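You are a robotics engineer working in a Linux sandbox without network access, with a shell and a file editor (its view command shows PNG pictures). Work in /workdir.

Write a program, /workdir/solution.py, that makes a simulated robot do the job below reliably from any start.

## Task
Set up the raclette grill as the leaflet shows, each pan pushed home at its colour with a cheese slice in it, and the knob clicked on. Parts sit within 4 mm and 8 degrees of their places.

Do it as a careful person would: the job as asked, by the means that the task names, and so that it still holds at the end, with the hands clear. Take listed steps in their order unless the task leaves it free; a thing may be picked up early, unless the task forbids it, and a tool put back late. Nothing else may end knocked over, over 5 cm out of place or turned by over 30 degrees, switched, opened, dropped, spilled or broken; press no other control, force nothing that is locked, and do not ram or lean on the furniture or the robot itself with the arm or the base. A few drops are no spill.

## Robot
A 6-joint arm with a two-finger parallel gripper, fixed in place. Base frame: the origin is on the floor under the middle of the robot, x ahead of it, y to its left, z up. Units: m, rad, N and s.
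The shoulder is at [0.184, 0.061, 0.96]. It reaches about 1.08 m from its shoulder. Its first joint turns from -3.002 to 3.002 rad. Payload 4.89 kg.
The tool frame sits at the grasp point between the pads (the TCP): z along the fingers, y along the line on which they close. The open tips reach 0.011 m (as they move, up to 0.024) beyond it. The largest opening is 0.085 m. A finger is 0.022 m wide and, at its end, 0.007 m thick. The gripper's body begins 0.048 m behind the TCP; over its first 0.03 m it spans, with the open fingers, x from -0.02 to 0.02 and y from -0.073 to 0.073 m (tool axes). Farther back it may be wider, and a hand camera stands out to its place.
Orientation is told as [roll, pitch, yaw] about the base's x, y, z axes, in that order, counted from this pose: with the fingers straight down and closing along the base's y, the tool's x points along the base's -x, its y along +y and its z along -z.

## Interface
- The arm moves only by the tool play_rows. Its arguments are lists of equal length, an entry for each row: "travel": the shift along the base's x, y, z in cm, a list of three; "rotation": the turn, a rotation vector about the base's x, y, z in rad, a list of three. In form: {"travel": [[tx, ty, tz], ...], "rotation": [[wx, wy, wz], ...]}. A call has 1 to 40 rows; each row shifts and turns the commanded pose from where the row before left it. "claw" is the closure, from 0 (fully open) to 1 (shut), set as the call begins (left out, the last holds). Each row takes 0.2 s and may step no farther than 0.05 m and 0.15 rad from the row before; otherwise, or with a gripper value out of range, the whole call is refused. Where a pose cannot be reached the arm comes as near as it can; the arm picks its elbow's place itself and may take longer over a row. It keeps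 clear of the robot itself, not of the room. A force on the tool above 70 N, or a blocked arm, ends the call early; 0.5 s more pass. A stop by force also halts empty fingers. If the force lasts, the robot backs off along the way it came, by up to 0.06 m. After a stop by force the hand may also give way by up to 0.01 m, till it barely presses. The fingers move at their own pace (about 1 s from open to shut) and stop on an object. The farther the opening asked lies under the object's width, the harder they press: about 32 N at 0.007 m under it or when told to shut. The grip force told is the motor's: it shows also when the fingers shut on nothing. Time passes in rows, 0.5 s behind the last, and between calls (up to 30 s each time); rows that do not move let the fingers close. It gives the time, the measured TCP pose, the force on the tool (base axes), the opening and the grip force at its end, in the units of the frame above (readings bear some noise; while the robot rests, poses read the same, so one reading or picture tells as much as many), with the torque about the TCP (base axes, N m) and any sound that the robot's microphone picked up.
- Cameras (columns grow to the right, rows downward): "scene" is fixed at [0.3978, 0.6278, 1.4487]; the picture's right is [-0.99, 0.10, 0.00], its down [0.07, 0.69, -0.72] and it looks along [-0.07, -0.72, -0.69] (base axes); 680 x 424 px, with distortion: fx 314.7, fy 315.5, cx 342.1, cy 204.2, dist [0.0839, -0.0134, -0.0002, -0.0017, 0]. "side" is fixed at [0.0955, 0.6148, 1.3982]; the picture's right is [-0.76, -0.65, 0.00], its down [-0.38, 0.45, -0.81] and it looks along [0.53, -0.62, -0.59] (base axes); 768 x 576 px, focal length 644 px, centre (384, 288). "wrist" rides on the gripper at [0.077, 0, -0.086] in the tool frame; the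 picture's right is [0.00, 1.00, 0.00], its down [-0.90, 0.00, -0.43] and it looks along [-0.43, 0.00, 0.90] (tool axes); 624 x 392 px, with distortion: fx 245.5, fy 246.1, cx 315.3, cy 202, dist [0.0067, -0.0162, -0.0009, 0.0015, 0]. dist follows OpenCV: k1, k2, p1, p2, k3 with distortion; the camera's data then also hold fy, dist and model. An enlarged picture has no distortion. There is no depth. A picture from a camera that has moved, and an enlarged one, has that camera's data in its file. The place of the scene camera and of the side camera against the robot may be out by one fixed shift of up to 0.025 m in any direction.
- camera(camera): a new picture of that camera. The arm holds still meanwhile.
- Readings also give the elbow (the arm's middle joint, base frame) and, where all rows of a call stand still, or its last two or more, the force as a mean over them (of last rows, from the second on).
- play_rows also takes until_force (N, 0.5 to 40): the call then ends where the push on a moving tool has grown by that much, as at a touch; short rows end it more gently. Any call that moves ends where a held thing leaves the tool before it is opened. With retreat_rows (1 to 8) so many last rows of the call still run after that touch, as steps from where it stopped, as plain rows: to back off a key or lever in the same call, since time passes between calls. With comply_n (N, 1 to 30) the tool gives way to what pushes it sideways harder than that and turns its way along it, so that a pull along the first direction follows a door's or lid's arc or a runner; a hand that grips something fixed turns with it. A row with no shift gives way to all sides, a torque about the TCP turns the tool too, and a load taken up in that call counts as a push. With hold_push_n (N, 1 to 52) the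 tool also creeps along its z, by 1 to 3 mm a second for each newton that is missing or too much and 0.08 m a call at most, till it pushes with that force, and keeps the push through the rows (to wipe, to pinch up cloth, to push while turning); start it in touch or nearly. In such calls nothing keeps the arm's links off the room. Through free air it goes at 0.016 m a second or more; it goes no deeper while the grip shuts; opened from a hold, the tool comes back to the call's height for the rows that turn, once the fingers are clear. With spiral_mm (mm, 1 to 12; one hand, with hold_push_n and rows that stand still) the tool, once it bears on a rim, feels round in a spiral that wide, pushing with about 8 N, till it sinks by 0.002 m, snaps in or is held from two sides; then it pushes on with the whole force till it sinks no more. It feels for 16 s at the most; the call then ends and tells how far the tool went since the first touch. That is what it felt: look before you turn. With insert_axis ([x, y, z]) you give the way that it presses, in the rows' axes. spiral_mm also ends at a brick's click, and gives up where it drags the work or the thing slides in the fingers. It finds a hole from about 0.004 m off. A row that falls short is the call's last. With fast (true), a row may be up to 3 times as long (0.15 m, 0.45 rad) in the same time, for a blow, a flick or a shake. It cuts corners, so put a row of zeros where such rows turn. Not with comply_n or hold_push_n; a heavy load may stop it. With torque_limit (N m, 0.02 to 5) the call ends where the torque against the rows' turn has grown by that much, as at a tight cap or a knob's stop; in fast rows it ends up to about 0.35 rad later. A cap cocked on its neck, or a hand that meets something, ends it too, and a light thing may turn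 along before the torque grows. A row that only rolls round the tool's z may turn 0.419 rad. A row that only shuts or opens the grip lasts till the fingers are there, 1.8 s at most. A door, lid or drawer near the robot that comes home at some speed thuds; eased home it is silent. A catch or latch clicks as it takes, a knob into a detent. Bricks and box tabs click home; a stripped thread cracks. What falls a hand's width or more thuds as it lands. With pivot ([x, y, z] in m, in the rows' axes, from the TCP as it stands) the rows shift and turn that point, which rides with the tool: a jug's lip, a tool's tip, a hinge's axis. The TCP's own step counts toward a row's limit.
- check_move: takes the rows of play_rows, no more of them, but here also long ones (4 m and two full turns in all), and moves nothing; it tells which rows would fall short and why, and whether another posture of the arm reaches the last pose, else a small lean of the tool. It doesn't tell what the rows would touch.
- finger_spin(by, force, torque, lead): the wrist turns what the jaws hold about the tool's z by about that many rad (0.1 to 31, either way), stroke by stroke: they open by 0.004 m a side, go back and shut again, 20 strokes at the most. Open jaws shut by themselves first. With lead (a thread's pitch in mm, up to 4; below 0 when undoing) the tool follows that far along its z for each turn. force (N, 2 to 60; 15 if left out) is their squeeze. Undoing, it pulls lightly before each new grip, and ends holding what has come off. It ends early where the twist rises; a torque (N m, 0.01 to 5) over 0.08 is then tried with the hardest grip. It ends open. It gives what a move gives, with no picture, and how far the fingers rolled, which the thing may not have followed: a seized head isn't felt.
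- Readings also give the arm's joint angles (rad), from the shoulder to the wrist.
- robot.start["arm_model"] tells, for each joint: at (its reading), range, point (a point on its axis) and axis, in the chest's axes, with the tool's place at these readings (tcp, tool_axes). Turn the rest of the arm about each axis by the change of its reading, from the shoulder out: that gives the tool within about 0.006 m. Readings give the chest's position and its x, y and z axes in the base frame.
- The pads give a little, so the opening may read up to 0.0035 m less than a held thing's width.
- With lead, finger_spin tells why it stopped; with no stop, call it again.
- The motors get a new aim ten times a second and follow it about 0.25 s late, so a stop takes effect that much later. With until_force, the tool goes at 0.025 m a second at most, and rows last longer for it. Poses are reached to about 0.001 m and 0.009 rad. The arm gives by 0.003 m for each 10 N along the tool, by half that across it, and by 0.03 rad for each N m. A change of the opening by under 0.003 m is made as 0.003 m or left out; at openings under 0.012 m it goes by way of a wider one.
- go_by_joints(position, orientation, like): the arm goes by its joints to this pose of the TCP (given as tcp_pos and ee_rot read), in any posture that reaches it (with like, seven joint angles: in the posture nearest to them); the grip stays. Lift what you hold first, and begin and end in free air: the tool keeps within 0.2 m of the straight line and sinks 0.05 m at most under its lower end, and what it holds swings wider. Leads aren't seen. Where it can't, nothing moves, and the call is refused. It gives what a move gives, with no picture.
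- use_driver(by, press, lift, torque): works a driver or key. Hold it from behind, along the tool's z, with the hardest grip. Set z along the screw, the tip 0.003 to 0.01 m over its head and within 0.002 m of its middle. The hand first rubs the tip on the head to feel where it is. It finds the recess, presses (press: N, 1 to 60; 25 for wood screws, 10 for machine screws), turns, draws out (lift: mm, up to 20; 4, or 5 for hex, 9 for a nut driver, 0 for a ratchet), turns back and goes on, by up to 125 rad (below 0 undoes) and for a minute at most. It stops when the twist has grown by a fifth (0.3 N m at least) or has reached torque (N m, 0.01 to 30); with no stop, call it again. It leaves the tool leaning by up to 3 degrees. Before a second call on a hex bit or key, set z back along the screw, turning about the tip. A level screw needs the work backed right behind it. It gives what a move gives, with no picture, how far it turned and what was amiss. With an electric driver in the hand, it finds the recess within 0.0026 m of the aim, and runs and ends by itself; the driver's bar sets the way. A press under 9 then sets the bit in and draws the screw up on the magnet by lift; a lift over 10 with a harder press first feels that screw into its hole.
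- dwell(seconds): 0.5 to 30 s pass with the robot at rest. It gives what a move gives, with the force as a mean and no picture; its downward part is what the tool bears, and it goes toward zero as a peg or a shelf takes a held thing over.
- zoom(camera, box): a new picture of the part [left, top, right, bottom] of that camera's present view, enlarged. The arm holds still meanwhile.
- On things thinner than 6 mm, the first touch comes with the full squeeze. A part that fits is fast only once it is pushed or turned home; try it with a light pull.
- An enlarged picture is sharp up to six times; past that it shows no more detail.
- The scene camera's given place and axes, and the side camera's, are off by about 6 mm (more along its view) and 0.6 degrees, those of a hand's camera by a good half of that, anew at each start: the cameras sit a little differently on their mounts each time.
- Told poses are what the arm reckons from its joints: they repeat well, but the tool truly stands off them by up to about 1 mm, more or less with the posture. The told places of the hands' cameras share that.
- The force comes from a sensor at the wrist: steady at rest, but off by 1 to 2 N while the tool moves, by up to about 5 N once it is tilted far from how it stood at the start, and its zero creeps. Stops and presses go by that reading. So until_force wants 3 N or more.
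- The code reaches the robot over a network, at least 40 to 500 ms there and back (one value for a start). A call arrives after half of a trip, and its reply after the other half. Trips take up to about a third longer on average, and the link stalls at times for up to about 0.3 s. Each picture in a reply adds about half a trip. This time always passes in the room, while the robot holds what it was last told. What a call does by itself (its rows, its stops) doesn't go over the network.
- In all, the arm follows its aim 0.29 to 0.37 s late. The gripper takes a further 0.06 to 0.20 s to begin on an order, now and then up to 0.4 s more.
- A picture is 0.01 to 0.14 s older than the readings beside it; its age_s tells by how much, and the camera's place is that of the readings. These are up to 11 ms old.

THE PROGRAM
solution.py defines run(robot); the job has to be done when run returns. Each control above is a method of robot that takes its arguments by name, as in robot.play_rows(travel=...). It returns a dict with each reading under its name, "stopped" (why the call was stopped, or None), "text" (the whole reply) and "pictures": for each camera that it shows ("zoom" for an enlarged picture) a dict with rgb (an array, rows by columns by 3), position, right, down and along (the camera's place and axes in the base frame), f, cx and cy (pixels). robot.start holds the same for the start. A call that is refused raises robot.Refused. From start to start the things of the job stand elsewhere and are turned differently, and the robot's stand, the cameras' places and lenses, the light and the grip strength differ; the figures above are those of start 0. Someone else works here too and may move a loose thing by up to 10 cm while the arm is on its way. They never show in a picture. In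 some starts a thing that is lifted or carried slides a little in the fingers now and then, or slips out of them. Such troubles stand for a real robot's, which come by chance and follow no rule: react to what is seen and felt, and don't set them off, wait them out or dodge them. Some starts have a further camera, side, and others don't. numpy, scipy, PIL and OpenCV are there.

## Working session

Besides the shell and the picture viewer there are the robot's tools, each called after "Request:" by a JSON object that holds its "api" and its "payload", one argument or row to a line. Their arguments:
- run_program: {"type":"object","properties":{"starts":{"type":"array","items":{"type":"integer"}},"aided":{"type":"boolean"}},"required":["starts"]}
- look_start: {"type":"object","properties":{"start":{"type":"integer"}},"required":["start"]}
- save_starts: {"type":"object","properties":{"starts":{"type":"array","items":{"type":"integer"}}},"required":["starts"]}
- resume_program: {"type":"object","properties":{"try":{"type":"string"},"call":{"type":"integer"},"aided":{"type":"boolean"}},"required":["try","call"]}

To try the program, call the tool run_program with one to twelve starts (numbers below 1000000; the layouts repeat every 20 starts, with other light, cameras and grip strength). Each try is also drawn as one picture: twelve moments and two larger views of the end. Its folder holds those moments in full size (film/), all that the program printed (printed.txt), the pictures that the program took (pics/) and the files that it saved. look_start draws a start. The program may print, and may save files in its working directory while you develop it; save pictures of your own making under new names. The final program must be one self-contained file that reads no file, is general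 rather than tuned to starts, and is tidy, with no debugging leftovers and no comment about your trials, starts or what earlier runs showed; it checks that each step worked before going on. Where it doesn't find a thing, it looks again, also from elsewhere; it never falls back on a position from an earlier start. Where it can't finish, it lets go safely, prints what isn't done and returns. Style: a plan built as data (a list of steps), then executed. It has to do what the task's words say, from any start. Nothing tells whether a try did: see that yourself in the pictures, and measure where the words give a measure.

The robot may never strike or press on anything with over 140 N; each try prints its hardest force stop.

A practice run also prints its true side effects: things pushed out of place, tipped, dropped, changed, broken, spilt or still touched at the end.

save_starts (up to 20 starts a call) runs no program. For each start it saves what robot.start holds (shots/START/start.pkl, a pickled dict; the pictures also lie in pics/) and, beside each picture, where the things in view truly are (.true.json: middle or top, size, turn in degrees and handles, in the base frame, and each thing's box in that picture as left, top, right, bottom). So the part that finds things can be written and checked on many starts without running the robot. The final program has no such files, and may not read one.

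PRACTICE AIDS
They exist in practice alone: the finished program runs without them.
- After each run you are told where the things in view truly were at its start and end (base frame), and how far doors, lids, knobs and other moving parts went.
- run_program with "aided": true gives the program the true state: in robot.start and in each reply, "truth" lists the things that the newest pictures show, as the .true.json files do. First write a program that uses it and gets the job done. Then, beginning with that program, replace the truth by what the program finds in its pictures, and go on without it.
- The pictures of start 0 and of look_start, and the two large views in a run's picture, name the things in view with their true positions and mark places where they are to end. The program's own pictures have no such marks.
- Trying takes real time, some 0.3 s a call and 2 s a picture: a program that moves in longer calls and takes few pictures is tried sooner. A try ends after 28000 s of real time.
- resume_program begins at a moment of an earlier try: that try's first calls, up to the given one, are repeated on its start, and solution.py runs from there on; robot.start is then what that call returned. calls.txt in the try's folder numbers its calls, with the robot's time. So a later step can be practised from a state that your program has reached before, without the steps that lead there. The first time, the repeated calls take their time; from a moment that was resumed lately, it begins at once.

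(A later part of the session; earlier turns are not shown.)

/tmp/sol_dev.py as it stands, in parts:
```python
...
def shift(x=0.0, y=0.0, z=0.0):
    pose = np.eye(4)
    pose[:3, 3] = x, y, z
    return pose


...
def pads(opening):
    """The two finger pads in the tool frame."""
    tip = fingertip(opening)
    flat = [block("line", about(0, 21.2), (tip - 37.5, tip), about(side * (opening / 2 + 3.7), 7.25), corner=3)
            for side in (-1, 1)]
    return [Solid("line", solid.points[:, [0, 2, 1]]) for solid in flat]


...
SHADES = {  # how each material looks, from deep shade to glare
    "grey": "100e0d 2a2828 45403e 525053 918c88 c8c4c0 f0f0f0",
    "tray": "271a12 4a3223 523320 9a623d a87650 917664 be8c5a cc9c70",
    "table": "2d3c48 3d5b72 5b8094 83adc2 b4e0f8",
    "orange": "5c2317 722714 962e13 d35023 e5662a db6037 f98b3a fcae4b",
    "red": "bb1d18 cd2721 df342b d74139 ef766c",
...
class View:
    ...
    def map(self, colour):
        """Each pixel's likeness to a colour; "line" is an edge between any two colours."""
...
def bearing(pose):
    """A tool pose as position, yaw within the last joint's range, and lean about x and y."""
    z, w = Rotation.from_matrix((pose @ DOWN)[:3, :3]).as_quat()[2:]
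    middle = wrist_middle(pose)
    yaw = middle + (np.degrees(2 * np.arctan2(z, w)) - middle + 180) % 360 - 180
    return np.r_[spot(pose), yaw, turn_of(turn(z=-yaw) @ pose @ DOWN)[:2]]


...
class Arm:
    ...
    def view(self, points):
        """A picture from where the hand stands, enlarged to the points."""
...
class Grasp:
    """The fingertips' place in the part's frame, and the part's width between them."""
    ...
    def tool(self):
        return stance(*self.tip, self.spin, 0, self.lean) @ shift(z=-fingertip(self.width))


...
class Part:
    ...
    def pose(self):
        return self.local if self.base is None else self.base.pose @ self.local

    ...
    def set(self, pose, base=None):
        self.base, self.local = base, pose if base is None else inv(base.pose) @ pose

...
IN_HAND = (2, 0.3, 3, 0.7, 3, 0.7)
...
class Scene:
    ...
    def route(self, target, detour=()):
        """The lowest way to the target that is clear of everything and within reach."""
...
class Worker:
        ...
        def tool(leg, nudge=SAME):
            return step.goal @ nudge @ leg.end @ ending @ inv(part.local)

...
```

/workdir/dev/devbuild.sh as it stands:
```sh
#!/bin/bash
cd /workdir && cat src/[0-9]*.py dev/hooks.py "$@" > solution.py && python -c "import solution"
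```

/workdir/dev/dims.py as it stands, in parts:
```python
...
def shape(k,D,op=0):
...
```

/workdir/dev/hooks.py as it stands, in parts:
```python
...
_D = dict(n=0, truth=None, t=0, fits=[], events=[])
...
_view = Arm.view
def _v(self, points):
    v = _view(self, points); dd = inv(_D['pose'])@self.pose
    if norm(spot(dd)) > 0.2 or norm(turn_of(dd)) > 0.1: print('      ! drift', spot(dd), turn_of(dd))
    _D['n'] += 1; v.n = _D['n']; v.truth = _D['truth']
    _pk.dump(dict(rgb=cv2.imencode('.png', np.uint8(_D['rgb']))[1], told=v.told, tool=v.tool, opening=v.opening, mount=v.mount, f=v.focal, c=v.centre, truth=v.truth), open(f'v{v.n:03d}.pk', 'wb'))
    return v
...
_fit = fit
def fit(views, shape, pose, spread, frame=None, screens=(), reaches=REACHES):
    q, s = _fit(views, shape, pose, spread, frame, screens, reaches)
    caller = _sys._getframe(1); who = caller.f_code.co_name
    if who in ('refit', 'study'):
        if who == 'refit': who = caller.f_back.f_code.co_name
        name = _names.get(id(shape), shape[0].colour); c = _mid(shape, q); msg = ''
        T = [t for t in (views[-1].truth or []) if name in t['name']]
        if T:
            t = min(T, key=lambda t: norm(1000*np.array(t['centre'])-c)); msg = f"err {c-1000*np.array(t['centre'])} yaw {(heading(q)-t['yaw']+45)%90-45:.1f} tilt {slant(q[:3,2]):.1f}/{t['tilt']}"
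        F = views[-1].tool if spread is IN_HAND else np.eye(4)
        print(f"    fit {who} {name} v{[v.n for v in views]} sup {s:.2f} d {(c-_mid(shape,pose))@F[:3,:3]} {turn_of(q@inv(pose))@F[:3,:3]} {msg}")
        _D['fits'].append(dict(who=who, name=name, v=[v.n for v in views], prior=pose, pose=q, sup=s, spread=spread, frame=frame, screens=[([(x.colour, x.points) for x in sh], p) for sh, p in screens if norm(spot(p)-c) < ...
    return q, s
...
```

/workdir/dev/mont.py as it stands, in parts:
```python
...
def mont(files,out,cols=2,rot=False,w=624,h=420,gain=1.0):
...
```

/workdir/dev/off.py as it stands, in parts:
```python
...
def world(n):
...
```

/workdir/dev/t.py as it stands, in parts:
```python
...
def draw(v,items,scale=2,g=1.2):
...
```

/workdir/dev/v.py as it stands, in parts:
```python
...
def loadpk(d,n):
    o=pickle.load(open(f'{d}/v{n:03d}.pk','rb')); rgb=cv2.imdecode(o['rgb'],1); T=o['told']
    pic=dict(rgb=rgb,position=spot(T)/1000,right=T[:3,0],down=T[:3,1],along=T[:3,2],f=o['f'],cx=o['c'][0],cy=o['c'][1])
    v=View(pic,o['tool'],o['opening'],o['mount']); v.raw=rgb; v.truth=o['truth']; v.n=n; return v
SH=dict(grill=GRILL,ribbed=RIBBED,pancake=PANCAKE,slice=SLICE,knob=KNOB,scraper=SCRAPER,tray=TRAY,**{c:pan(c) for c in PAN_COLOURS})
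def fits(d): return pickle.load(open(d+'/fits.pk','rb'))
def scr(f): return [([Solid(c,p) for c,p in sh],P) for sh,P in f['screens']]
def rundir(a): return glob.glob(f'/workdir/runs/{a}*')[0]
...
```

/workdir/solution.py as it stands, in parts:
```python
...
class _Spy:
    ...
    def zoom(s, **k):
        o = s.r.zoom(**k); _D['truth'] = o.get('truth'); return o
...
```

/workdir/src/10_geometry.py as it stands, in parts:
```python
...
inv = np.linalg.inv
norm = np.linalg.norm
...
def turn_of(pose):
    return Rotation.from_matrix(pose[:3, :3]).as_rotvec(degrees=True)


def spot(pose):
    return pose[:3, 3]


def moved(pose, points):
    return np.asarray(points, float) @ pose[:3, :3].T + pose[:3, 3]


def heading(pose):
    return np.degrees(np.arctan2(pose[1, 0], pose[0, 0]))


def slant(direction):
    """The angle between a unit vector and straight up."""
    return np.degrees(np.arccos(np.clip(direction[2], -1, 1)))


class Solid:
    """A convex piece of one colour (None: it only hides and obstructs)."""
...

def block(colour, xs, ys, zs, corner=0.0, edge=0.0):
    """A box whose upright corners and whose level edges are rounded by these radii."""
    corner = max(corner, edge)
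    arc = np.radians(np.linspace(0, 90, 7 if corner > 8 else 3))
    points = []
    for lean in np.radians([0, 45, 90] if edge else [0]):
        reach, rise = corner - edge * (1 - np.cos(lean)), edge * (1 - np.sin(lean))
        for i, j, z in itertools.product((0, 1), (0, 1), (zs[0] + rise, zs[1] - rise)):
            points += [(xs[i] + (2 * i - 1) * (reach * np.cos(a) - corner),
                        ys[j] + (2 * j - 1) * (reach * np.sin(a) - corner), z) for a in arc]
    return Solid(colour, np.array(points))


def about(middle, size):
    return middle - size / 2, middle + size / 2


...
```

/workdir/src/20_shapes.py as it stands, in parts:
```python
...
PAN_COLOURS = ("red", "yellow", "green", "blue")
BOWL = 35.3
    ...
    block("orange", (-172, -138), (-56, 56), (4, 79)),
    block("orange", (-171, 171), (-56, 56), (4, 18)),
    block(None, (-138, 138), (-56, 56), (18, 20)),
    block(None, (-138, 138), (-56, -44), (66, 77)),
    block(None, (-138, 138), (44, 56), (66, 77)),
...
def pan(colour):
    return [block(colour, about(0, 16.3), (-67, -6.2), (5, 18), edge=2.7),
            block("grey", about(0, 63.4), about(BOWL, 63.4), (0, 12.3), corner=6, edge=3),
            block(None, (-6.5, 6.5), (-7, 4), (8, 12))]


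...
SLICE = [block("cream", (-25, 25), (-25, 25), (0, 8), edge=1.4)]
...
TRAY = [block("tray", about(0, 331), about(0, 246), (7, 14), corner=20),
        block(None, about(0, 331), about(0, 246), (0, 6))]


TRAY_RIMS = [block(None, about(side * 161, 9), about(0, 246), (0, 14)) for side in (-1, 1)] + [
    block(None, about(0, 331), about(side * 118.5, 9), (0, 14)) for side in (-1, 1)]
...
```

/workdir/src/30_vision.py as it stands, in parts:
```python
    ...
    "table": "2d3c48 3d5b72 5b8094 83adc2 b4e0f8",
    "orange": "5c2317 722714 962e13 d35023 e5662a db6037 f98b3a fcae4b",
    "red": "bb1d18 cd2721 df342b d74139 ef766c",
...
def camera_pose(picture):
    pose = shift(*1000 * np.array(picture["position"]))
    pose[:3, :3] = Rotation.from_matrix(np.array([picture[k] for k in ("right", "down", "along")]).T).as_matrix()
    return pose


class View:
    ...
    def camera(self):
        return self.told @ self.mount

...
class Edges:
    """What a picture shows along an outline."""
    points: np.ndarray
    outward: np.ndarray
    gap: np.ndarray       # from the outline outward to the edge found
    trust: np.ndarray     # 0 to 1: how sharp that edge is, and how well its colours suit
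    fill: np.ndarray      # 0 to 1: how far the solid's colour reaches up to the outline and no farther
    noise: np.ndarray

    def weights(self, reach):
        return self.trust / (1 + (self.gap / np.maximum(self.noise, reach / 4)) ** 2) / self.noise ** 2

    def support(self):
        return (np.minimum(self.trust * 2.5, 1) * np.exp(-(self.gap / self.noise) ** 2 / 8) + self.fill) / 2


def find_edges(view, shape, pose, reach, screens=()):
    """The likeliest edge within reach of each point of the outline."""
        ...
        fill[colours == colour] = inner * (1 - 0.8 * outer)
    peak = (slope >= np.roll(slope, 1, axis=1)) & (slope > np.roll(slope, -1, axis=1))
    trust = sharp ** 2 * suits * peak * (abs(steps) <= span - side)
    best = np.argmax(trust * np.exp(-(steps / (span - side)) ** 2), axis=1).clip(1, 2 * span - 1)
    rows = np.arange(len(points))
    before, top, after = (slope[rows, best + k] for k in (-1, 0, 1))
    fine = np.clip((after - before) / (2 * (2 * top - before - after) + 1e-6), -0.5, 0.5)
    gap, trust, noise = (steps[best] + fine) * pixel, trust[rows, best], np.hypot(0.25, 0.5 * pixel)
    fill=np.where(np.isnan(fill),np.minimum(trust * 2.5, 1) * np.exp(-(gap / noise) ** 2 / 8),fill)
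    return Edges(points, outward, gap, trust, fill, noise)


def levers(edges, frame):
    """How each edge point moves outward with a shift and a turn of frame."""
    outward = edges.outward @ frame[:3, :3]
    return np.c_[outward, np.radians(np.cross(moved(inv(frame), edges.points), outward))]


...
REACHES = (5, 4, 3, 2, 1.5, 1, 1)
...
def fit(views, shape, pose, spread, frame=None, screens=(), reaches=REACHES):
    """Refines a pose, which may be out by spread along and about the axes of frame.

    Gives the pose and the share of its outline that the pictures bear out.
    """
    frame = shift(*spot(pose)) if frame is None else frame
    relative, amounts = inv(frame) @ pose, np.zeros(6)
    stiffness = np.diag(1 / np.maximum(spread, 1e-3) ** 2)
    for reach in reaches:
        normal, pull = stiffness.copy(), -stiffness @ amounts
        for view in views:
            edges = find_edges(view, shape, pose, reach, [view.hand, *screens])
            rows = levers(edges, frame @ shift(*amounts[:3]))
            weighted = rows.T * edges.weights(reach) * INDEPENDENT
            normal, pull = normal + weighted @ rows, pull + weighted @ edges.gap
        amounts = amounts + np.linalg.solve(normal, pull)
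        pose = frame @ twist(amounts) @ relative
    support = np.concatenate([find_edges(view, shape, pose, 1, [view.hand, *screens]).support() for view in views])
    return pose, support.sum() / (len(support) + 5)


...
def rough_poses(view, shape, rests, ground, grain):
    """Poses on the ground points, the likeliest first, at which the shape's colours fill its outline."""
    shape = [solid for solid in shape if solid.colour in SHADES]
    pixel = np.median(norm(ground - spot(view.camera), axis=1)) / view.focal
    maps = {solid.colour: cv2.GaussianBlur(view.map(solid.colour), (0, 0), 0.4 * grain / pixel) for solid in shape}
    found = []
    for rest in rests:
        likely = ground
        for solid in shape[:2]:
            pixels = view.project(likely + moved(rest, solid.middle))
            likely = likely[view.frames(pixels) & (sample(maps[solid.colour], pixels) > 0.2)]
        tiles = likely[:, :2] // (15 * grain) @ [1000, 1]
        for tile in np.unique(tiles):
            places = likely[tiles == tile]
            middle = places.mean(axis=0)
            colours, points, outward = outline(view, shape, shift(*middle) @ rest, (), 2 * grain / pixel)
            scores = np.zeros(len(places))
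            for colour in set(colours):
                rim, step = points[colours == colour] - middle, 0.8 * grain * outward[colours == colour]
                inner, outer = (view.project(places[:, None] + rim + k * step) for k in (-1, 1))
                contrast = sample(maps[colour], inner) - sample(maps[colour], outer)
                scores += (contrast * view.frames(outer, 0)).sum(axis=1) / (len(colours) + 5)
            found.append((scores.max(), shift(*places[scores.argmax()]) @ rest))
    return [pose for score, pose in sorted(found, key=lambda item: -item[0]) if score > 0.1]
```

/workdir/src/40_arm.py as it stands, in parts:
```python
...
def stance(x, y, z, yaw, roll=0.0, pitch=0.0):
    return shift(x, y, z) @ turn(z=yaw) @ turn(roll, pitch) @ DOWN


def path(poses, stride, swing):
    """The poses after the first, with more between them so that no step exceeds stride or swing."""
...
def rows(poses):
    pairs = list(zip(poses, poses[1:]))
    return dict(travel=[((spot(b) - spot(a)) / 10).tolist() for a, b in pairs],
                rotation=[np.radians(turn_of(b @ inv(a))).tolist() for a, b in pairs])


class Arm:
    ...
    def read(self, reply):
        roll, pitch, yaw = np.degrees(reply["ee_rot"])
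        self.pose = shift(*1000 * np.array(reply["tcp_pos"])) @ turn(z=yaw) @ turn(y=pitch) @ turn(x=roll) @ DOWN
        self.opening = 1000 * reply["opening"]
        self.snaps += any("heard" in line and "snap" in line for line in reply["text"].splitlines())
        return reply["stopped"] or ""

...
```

```bash
cd /workdir/dev; cat > /tmp/a.py <<'E'
from off import *
from v import *
sc,plan=world(0); d=rundir('015'); F=fits(d)
f=[f for f in F if f['v']==[52]][0]; v=loadpk(d,52)
for st in plan:
    if 'plate' in st.words or 'knob' in st.words: st.part.set(shift(z=25)@st.goal)
st=[s for s in plan if 'scraper 1' in s.words][0]; p=st.part; p.set(f['pose']); g=p.kind.grasps[0]
sc.arm.pose=p.pose@g.tool; sc.arm.opening=7; p.set(p.pose,sc.arm); sc.arm.pose=shift(z=55)@sc.arm.pose
w=sc.route(loadpk(d,53).tool)
print([bearing(x).round() for x in [sc.arm.pose]+w])
E
PYTHONPATH=$PYTHONPATH:/workdir/dev python /tmp/a.py
```

```text
[array([ 490., -423.,  918.,   77.,   -0.,    0.]), array([ 490., -423.,  978.,   77.,   -0.,    0.]), array([633., 147., 978.,   2.,   0.,  -1.]), array([633., 147., 954.,   2.,   0.,  -1.])]
```

View /workdir/runs/015_start0/film/11_534s.png

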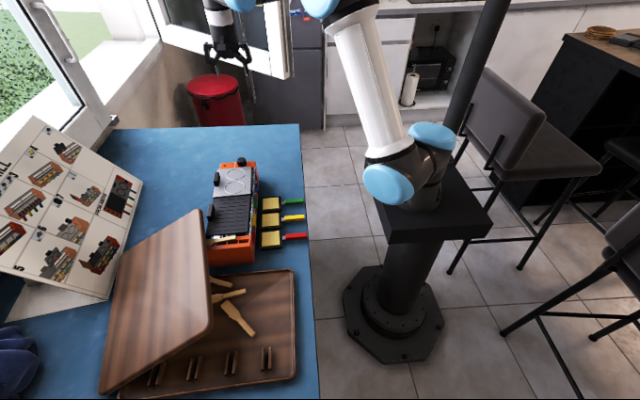

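```bash
cd /workdir; cat src/10_geometry.py src/20_shapes.py src/30_vision.py src/40_arm.py > solution.py; cat >> solution.py <<'E'
np.set_printoptions(precision=2, suppress=True, linewidth=200)
def run(robot):
    arm=Arm(robot); cmd=arm.pose.copy(); rng=np.random.default_rng(0)
    T=[stance(560,0,950,0)]
    for i in range(12): T.append(stance(*(np.array([560,0,950,0.])+rng.normal(size=4)*[30,30,20,20]*(1 if i<7 else 0.03))))
    for t in T:
        st=[cmd]+path([cmd,t],20,5); r=robot.play_rows(**rows(st+st[-1:])); cmd=t; arm.read(r); a=arm.pose
        r=robot.dwell(seconds=0.8); arm.read(r); b=arm.pose; F=r['wrist_force']
        z=camera_pose(robot.zoom(camera='wrist',box=[200,100,400,226])['pictures']['zoom'])@inv(arm.eye)
        r=robot.camera(camera='wrist'); c=camera_pose(r['pictures']['wrist'])@inv(arm.eye)
        print(*[f"{spot(p)-spot(cmd)}{turn_of(p@inv(cmd))}" for p in (a,b,z,c)],F)
    print(r.keys()); print(robot.dwell(seconds=0.5)['text'])
E
```

```text
(no output)
```

Request:
{"api": "run_program", "payload": {
  "starts": [0],
  "aided": true
}}

```text
start 0: the program ran to its end; ended at 51 s after 53 calls; force stops 0; side effects: none; picture: runs/016_start0/film.png
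truly, at the start (base frame, m): raclette grill middle [0.597, -0.009, 0.784], turned -89.0 degrees; red raclette pan middle [0.479, 0.275, 0.755], turned 0.0 degrees; yellow raclette pan middle [0.558, 0.275, 0.755], turned 0.0 degrees; green raclette pan middle [0.637, 0.275, 0.755], turned 0.0 degrees; blue raclette pan middle [0.716, 0.275, 0.755], turned 0.0 degrees; raclette slice middle [0.493, 0.397, 0.771], turned -90.0 degrees; raclette slice middle [0.703, 0.397, 0.771], turned -90.0 degrees; raclette slice middle [0.563, 0.397, 0.771], turned -90.0 degrees; raclette slice middle [0.633, 0.397, 0.771], turned -90.0 degrees; ribbed plate middle [0.648, -0.3, 0.76], turned -90.0 degrees; pancake plate middle [0.511, -0.3, 0.76], turned -90.0 degrees; cheese scraper middle [0.662, -0.423, 0.802], turned -90.0 degrees; cheese scraper middle [0.606, -0.423, 0.802], turned -90.0 degrees; cheese scraper middle [0.55, -0.423, 0.802], turned -90.0 degrees; cheese scraper middle [0.494, -0.423, 0.802], turned -90.0 degrees; heat knob middle [0.723, -0.42, 0.756], turned -90.0 degrees
truly, at the end (base frame, m): raclette grill middle [0.597, -0.009, 0.784], turned -89.0 degrees; red raclette pan middle [0.479, 0.275, 0.755], turned 0.0 degrees; yellow raclette pan middle [0.558, 0.275, 0.755], turned 0.0 degrees; green raclette pan middle [0.637, 0.275, 0.755], turned 0.0 degrees; blue raclette pan middle [0.716, 0.275, 0.755], turned 0.0 degrees; raclette slice middle [0.493, 0.397, 0.771], turned -90.0 degrees; raclette slice middle [0.703, 0.397, 0.771], turned -90.0 degrees; raclette slice middle [0.563, 0.397, 0.771], turned -90.0 degrees; raclette slice middle [0.633, 0.397, 0.771], turned -90.0 degrees; ribbed plate middle [0.648, -0.3, 0.76], turned -90.0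 degrees; pancake plate middle [0.511, -0.3, 0.76], turned -90.0 degrees; cheese scraper middle [0.662, -0.423, 0.802], turned -90.0 degrees; cheese scraper middle [0.606, -0.423, 0.802], turned -90.0 degrees; cheese scraper middle [0.55, -0.423, 0.802], turned -90.0 degrees; cheese scraper middle [0.494, -0.423, 0.802], turned -90.0 degrees; heat knob middle [0.723, -0.42, 0.756], turned -90.0 degrees
  0.08] [ 1.23  1.06 -0.61][ 0.    0.   -0.04] [ 0.91  1.12 -0.55][0.   0.03 0.03] [ 0.91  1.12 -0.56][0.   0.04 0.03] [-0.2, 0.7, -1.0]
[ 0.97  0.35 -0.58][-0.04 -0.07  0.02] [ 1.07  0.35 -0.68][ 0.02 -0.05  0.02] [ 0.64  0.34 -0.75][-0.02 -0.11  0.01] [ 0.64  0.34 -0.75][-0.02 -0.11  0.01] [0.7, -0.5, 0.0]
[ 1.31  0.56 -0.33][ 0.17 -0.11  0.2 ] [ 1.31  0.76 -0.23][ 0.17 -0.11  0.2 ] [ 1.12  0.95 -0.13][ 0.19 -0.15  0.14] [ 1.11  0.94 -0.13][ 0.19 -0.15  0.14] [0.0, 0.0, 0.1]
[ 0.95  0.46 -0.28][ 0.08 -0.14  0.15] [ 1.05  0.36 -0.28][ 0.08 -0.14  0.15] [ 0.9   0.32 -0.26][ 0.11 -0.12  0.17] [ 0.9   0.32 -0.26][ 0.11 -0.12  0.17] [0.7, 0.3, 0.3]
[ 1.33  0.09 -0.43][-0.04  0.11  0.06] [ 1.33  0.09 -0.43][ 0.    0.   -0.05] [ 1.05  0.28 -0.63][ 0.02  0.08 -0.03] [ 1.05  0.28 -0.63][ 0.02  0.08 -0.03] [-0.3, 0.5, -0.2]
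[ 1.16  0.41 -0.7 ][-0.14  0.16  0.36] [ 1.16  0.41 -0.7 ][-0.13  0.16 -0.1 ] [ 0.83  0.43 -0.51][-0.09  0.15 -0.17] [ 0.83  0.43 -0.51][-0.09  0.15 -0.17] [0.0, -0.6, 0.1]
[ 1.2  -0.32 -0.43][0.   0.   0.16] [ 1.1  -0.22 -0.33][-0.    0.    0.21] [ 0.96 -0.1  -0.24][-0.   -0.07  0.18] [ 0.96 -0.1  -0.24][-0.   -0.07  0.18] [-0.4, 0.7, -0.4]
[ 1.31 -0.2  -0.59][ 0.06 -0.29  0.01] [ 1.31 -0.2  -0.69][ 0.06 -0.17  0.01] [ 0.97 -0.18 -0.87][ 0.13 -0.24 -0.01] [ 0.97 -0.18 -0.87][ 0.13 -0.24 -0.01] [0.1, 0.0, -0.5]
[ 0.94 -0.59 -0.43][ 0.12 -0.23  0.19] [ 0.94 -0.59 -0.43][ 0.12 -0.23  0.19] [ 0.5 -0.5 -0.5][ 0.13 -0.24  0.15] [ 0.51 -0.5  -0.5 ][ 0.13 -0.25  0.15] [-0.2, -0.2, -0.7]
[ 1.39  0.02 -0.77][ 0.12 -0.23  0.02] [ 1.39  0.02 -0.77][ 0.12 -0.23  0.02] [ 1.04  0.07 -0.74][ 0.13 -0.24 -0.02] [ 1.04  0.07 -0.74][ 0.13 -0.24 -0.02] [-0.1, 0.0, -0.2]
[ 0.93 -0.26 -1.21][ 0.12 -0.23 -0.07] [ 0.93 -0.26 -1.11][ 0.12 -0.23 -0.07] [ 0.69 -0.25 -1.18][ 0.15 -0.24 -0.1 ] [ 0.69 -0.25 -1.18][ 0.15 -0.24 -0.1 ] [0.1, 0.0, -0.2]
[ 1.66 -0.12 -0.87][ 0.12 -0.28  0.08] [ 1.56 -0.02 -0.87][ 0.12 -0.28  0.08] [ 1.43 -0.19 -0.92][ 0.12 -0.26  0.13] [ 1.43 -0.19 -0.91][ 0.12 -0.27  0.13] [1.0, 0.4, -0.3]
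dict_keys(['stopped', 'text', 'taken', 'truth', 'pictures'])
time: 51.2
tcp_pos: [0.5618, -0.0003, 0.95]
ee_rot: [0.002, -0.005, 0.022]
wrist_force: [0.7, 0.7, 0.0]
mean force: [0.62, 0.53, -0.28]
ft_torque: [-0.09, 0.09, 0.0]
opening: 0.0853
gripper_force: 0.0
joint angles: [-0.272, 0.096, 0.0, 1.986, 2.084, 1.567, -0.295]
elbow: [0.1009, -0.004, 1.383]
chest position: [0.0001, -0.0001, 0.9601]
chest axes: [[1.0, 0.0, 0.0], [0.0, 1.0, 0.0], [0.0, 0.0, 1.0]]
```

```bash
cd /workdir/dev
cat > /tmp/a.py <<'E'
from v import *
d=rundir('015')
for n,pts in ((2,[(90,220),(80,170),(100,270),(545,200),(560,160),(520,260),(130,200)]),(3,[(180,70),(200,40),(230,10),(450,340)]),(6,[(450,10),(470,25)]),(5,[(260,20),(200,50)]),(49,[(280,170),(420,170)])):
    v=loadpk(d,n)
    for x,y in pts: print(n,bytes(np.uint8(v.rgb[y,x])).hex(),{k:round(float(v.map(k)[y,x]),2) for k in SHADES if v.map(k)[y,x]>.05})
v=loadpk(d,33); w=loadpk(d,35)
mont([draw(v,[],2)[0:420,300:1100],draw(w,[],2)[0:420,300:1100]],'/workdir/v/a.png',2,w=800,h=420)
E
PYTHONPATH=$PYTHONPATH:/workdir/dev python /tmp/a.py
```

```text
2 e08e64 {'tray': 0.79, 'orange': 0.06, 'red': 0.07, 'cream': 0.08}
2 e78647 {'tray': 0.23, 'orange': 0.68, 'cream': 0.09}
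2 e9cbc2 {'grey': 0.41, 'tray': 0.21, 'cream': 0.35}
2 d46d45 {'tray': 0.2, 'orange': 0.78}
2 dc692f {'orange': 0.99}
2 4e180c {'orange': 0.97}
2 1a1415 {'grey': 0.98}
3 febe9a {'tray': 0.33, 'red': 0.08, 'cream': 0.56}
3 fea770 {'tray': 0.45, 'orange': 0.16, 'red': 0.13, 'cream': 0.25}
3 e97142 {'orange': 0.96}
3 d76542 {'orange': 0.94}
6 feca95 {'tray': 0.16, 'cream': 0.82}
6 fb9254 {'tray': 0.28, 'orange': 0.61, 'cream': 0.09}
5 232028 {'grey': 0.62, 'table': 0.32}
5 653c44 {'tray': 0.14, 'orange': 0.14, 'red': 0.67}
49 c14927 {'orange': 0.99}
49 fea273 {'tray': 0.4, 'orange': 0.15, 'red': 0.25, 'cream': 0.2}
```

View /workdir/v/a.png

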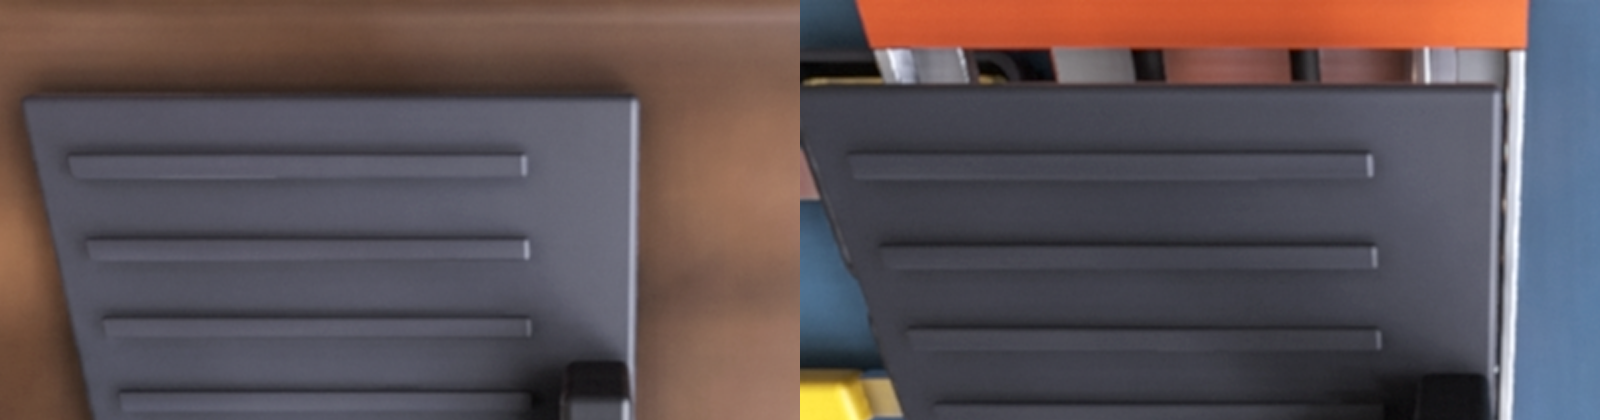

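```bash
cd /workdir; python - <<'E'
import re
def sub(f,a,b):
    s=open(f).read(); assert s.count(a)==1,(f,a,s.count(a)); open(f,'w').write(s.replace(a,b))
sub('src/10_geometry.py','''def block(colour''','''class Hollow(Solid):
    """The outside of a vessel: it has an outline, but hides nothing by itself."""

    def hides(self, eye, points, margin, beyond=1.0):
        return np.zeros(len(points), bool)


def block(colour''')
sub('src/20_shapes.py','''            block("grey", about(0, 63.4), about(BOWL, 63.4), (0, 12.3), corner=6, edge=3),
            block(None, (-6.5, 6.5), (-7, 4), (8, 12))]
''','''            Hollow("grey", block(None, about(0, 63.4), about(BOWL, 63.4), (0, 12.3), corner=6, edge=3).points),
            block(None, (-6.5, 6.5), (-7, 4), (8, 12)),
            *[block(None, about(side, 1), about(BOWL, 54), (3, 11.3)) for side in (-30, 30)],
            *[block(None, about(0, 54), about(BOWL + side, 1), (3, 11.3)) for side in (-30, 30)]]
''')
sub('src/20_shapes.py','''    block("orange", (-171, 171), (-56, 56), (4, 18)),
    block(None, (-138, 138), (-56, 56), (18, 20)),
''','''    block(None, (-138, 138), (-56, 56), (4, 20)),
''')
sub('src/20_shapes.py','''(0, 6))]


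TRAY_RIMS''','''(0, 6))]
TRAY_RIMS''')
sub('src/30_vision.py','f98b3a fcae4b"','f98b3a fcae4b e08e64 fea770 febe9a"')
sub('src/30_vision.py','''    fill=np.where(np.isnan(fill),np.minimum(trust * 2.5, 1) * np.exp(-(gap / noise) ** 2 / 8),fill)
''','')
sub('src/30_vision.py','''    fill: np.ndarray      # 0 to 1: how far the solid's colour reaches up to the outline and no farther
''','''    fill: np.ndarray      # 0 to 1: how far the solid's colour reaches up to the outline and no farther, if it has one
''')
sub('src/30_vision.py','''        return (np.minimum(self.trust * 2.5, 1) * np.exp(-(self.gap / self.noise) ** 2 / 8) + self.fill) / 2
''','''        edge = np.minimum(self.trust * 2.5, 1) * np.exp(-(self.gap / self.noise) ** 2 / 8)
        return np.nanmean([edge, self.fill], axis=0)
''')
sub('src/30_vision.py','''screens=(), reaches=REACHES):
    """Refines a pose, which may be out by spread along and about the axes of frame.

    Gives the pose and the share of its outline that the pictures bear out.
    """
''','''screens=(), reaches=REACHES, credit=0):
    """Refines a pose, which may be out by spread along and about the axes of frame.

    Gives the pose and the share of its outline that the pictures bear out; credit is a number
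    of further outline points that are taken on trust.
    """
    bold = [solid for solid in shape if solid.colour != "line"]
''')
sub('src/30_vision.py','''            edges = find_edges(view, shape, pose, reach, [view.hand, *screens])
            rows = levers(edges, frame''','''            edges = find_edges(view, bold if reach > 1 else shape, pose, reach, [view.hand, *screens])
            rows = levers(edges, frame''')
sub('src/30_vision.py','return pose, support.sum() / (len(support) + 5)','return pose, (support.sum() + credit) / (len(support) + credit + 5)')
sub('src/30_vision.py','''    shape = [solid for solid in shape if solid.colour in SHADES]
''','''    shape = [solid for solid in shape if solid.colour in (*SHADES, None)]
    coloured = [solid for solid in shape if solid.colour]
''')
sub('src/30_vision.py','''    maps = {solid.colour: cv2.GaussianBlur(view.map(solid.colour), (0, 0), 0.4 * grain / pixel) for solid in shape}''','''    maps = {solid.colour: cv2.GaussianBlur(view.map(solid.colour), (0, 0), 0.4 * grain / pixel) for solid in coloured}''')
sub('src/30_vision.py','for solid in shape[:2]:\n            pixels','for solid in coloured:\n            pixels')
sub('dev/hooks.py','''def fit(views, shape, pose, spread, frame=None, screens=(), reaches=REACHES):
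    q, s = _fit(views, shape, pose, spread, frame, screens, reaches)''','''def fit(views, shape, pose, spread, frame=None, screens=(), reaches=REACHES, credit=0):
    q, s = _fit(views, shape, pose, spread, frame, screens, reaches, credit)''')
sub('dev/hooks.py','''    v = _view(self, points); dd = inv(_D['pose'])@self.pose
    if norm(spot(dd)) > 0.2 or norm(turn_of(dd)) > 0.1: print('      ! drift', spot(dd), turn_of(dd))
''','''    v = _view(self, points)
''')
sub('dev/hooks.py','[(x.colour, x.points) for x in sh]','[(x.colour, x.points, isinstance(x, Hollow)) for x in sh]')
sub('dev/v.py','[Solid(c,p) for c,p in sh]','[(Hollow if h and h[0] else Solid)(c,p) for c,p,*h in sh]')
E
cd dev; cat > /tmp/a.py <<'E'
from v import *
d=rundir('015'); F=fits(d)
def mid(sh,T):
    p=np.vstack([s.points for s in sh]); return moved(T,(p.min(0)+p.max(0))/2)
def err(name,q,v):
    c=mid(SH[name],q); t=min([t for t in v.truth if name in t['name']],key=lambda t:norm(1000*np.array(t['centre'])-c)); return c-1000*np.array(t['centre']),round(slant(q[:3,2]),1),round(heading(q),1)
for f in F:
    V=[loadpk(d,n) for n in f['v']]
    if f['name']=='ribbed' or f['who']=='survey' or f['name']=='pancake':
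        for off in ([0,0,0],[0,-2,-2],[0,-4,-3],[0,3,0]):
            q,s=fit(V,SH[f['name']],shift(*off)@f['prior'],f['spread'],f['frame'],scr(f)); print(f['who'],f['name'],f['v'],off,round(s,2),*err(f['name'],q,V[-1]))
            if f['name']=='grill': break
    if f['name']=='slice' and f['who']=='study':
        sc=[(pan('red') if len(sh)==3 and sh[0].colour in PAN_COLOURS else sh,P) for sh,P in scr(f)]
        q,s=fit(V,SLICE,shift(z=1.5)@f['prior'],f['spread'],f['frame'],sc); print('slice',round(s,2),*err('slice',q,V[-1]),spot(q)-spot(f['prior']))
E
PYTHONPATH=$PYTHONPATH:/workdir/dev python /tmp/a.py
```

```text
survey grill [2, 3, 4] [0, 0, 0] 0.45 [-3.2   0.08  2.43] 0.0 -88.7
slice 0.81 [-0.54  0.05  0.55] 1.4 0.3 [ 1.57 -0.65  1.43]
slice 0.79 [-1.2  -0.35  0.5 ] 1.5 0.3 [1.97 0.04 1.51]
slice 0.87 [-0.15 -0.53  0.52] 1.3 0.1 [ 1.77 -0.04  1.44]
slice 0.82 [-0.47 -0.34  0.66] 1.7 1.5 [0.64 0.26 1.63]
fetch ribbed [33] [0, 0, 0] 0.59 [ 0.09 -0.92  0.79] 0.0 -89.7
fetch ribbed [33] [0, -2, -2] 0.52 [-0.41 -1.5  -1.08] 0.0 -90.1
fetch ribbed [33] [0, -4, -3] 0.48 [-0.57 -1.88 -2.18] 0.0 -90.1
fetch ribbed [33] [0, 3, 0] 0.59 [ 0.09 -0.91  0.79] 0.0 -89.7
put ribbed [35] [0, 0, 0] 0.57 [ 0.3  -0.63  2.67] 0.2 -88.3
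put ribbed [35] [0, -2, -2] 0.56 [ 0.17 -0.71  2.36] 0.1 -88.3
put ribbed [35] [0, -4, -3] 0.55 [ 0.07 -0.78  2.11] 0.2 -88.4
put ribbed [35] [0, 3, 0] 0.51 [0.49 3.78 4.48] 0.8 -88.9
put ribbed [37] [0, 0, 0] 0.48 [-0.14  3.94  4.34] 1.3 -89.7
put ribbed [37] [0, -2, -2] 0.6 [-0.38 -0.5   2.78] 0.1 -88.3
put ribbed [37] [0, -4, -3] 0.59 [-0.45 -0.59  2.47] 0.2 -88.3
put ribbed [37] [0, 3, 0] 0.41 [-0.17  5.24  4.32] 0.5 -88.9
put ribbed [39] [0, 0, 0] 0.46 [0.53 4.62 6.16] 0.8 -89.3
put ribbed [39] [0, -2, -2] 0.59 [ 0.12 -0.11  3.84] 0.5 -87.9
put ribbed [39] [0, -4, -3] 0.58 [ 0.05 -0.23  3.5 ] 0.3 -88.0
put ribbed [39] [0, 3, 0] 0.4 [0.69 6.57 6.66] 1.1 -88.7
put ribbed [41] [0, 0, 0] 0.41 [0.25 5.71 6.72] 1.1 -89.6
put ribbed [41] [0, -2, -2] 0.59 [ 0.08 -0.13  4.08] 3.8 -88.5
put ribbed [41] [0, -4, -3] 0.6 [ 0.05 -0.32  3.56] 3.3 -88.5
put ribbed [41] [0, 3, 0] 0.41 [0.32 6.2  6.9 ] 0.7 -89.1
put ribbed [43] [0, 0, 0] 0.42 [-0.2   5.94  6.65] 1.2 -89.6
put ribbed [43] [0, -2, -2] 0.54 [-0.52 -0.14  4.27] 0.4 -88.4
put ribbed [43] [0, -4, -3] 0.61 [-0.43 -0.04  3.62] 3.7 -88.3
put ribbed [43] [0, 3, 0] 0.4 [-0.14  6.42  6.64] 0.8 -89.1
put ribbed [45] [0, 0, 0] 0.42 [0.33 6.29 6.38] 0.7 -89.4
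put ribbed [45] [0, -2, -2] 0.5 [ 0.06 -0.15  4.39] 0.3 -88.6
put ribbed [45] [0, -4, -3] 0.61 [ 0.14 -0.04  3.53] 4.3 -88.5
put ribbed [45] [0, 3, 0] 0.41 [0.47 6.71 6.78] 0.6 -89.1
fetch pancake [46] [0, 0, 0] 0.79 [-0.16 -1.26  0.79] 0.0 -89.7
fetch pancake [46] [0, -2, -2] 0.69 [-0.51 -1.59 -0.96] 0.0 -89.8
fetch pancake [46] [0, -4, -3] 0.6 [-0.07 -1.92 -2.2 ] 0.0 -89.6
fetch pancake [46] [0, 3, 0] 0.79 [-0.16 -1.25  0.79] 0.0 -89.7
```

```bash
cd /workdir/dev; cat > /tmp/a.py <<'E'
from v import *
d=rundir('015'); F=fits(d)
print([t for t in loadpk(d,35).truth if 'ribbed' in t['name']])
g=Grasp((0,45,11),0,0,12); ims=[]
for n,name in ((35,'ribbed'),(37,'ribbed'),(47,'pancake')):
    v=loadpk(d,n); P=v.tool@inv(g.tool)
    t=[t for t in v.truth if name in t['name']][0]
    print('true in tool',moved(inv(v.tool),1000*np.array(t['centre'])),'nominal',moved(inv(v.tool)@P,(0,0,14)))
    for sp in (IN_HAND,(2,3,3,3,3,3),(2,3,0.1,3,3,3)):
        q,s=fit([v],SH[name],P,sp,v.tool@shift(z=12),reaches=(3,2,1.5,1,1,1,1)); e=inv(v.tool)@q@inv(P)@v.tool
        print(n,round(s,2),moved(inv(v.tool)@q,(0,0,14)),moved(inv(v.tool)@q,(0,45,14)),turn_of(e))
    ims.append(draw(v,[(SH[name],q),(pads(v.opening),v.tool)],2)[100:784,400:1248])
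mont(ims[::2],'/workdir/v/a.png',2,w=800,h=640)
E
PYTHONPATH=$PYTHONPATH:/workdir/dev python /tmp/a.py
```

```text
[{'name': 'ribbed plate', 'centre': [0.594, 0.058, 0.852], 'size': [0.134, 0.104, 0.028], 'yaw': -89.0, 'tilt': 0, 'foot_top_z': [0.838, 0.867]}]
true in tool [ -1.52 -45.23  23.13] nominal [  0.   -45.    21.45]
35 0.57 [ -2.11 -45.    20.28] [-1.98  0.   20.32] [ 0.05 -0.16 -0.16]
35 0.59 [ -1.81 -42.13  19.28] [-2.13  2.85 20.81] [1.96 0.33 0.4 ]
35 0.59 [ -1.9  -42.14  19.55] [-2.31  2.82 21.44] [2.41 0.07 0.53]
true in tool [ -1.5  -44.61  22.21] nominal [ -0.   -45.    21.45]
37 0.6 [ -1.93 -45.02  19.35] [-1.76 -0.02 19.43] [ 0.1  -0.62 -0.22]
37 0.59 [ -1.86 -43.41  19.19] [-1.99  1.57 20.26] [1.36 0.13 0.17]
37 0.58 [ -1.99 -43.3   19.75] [-2.21  1.67 21.44] [ 2.15 -0.01  0.28]
true in tool [  1.64 -45.26  21.9 ] nominal [ -0.   -45.    21.45]
47 0.59 [  0.64 -44.87  19.87] [ 0.35  0.12 19.78] [-0.11  1.31  0.37]
47 0.59 [  0.95 -43.71  19.36] [ 0.85  1.28 19.94] [0.73 0.96 0.14]
47 0.56 [  0.76 -43.48  20.12] [ 0.61  1.5  21.44] [1.68 0.95 0.2 ]
```

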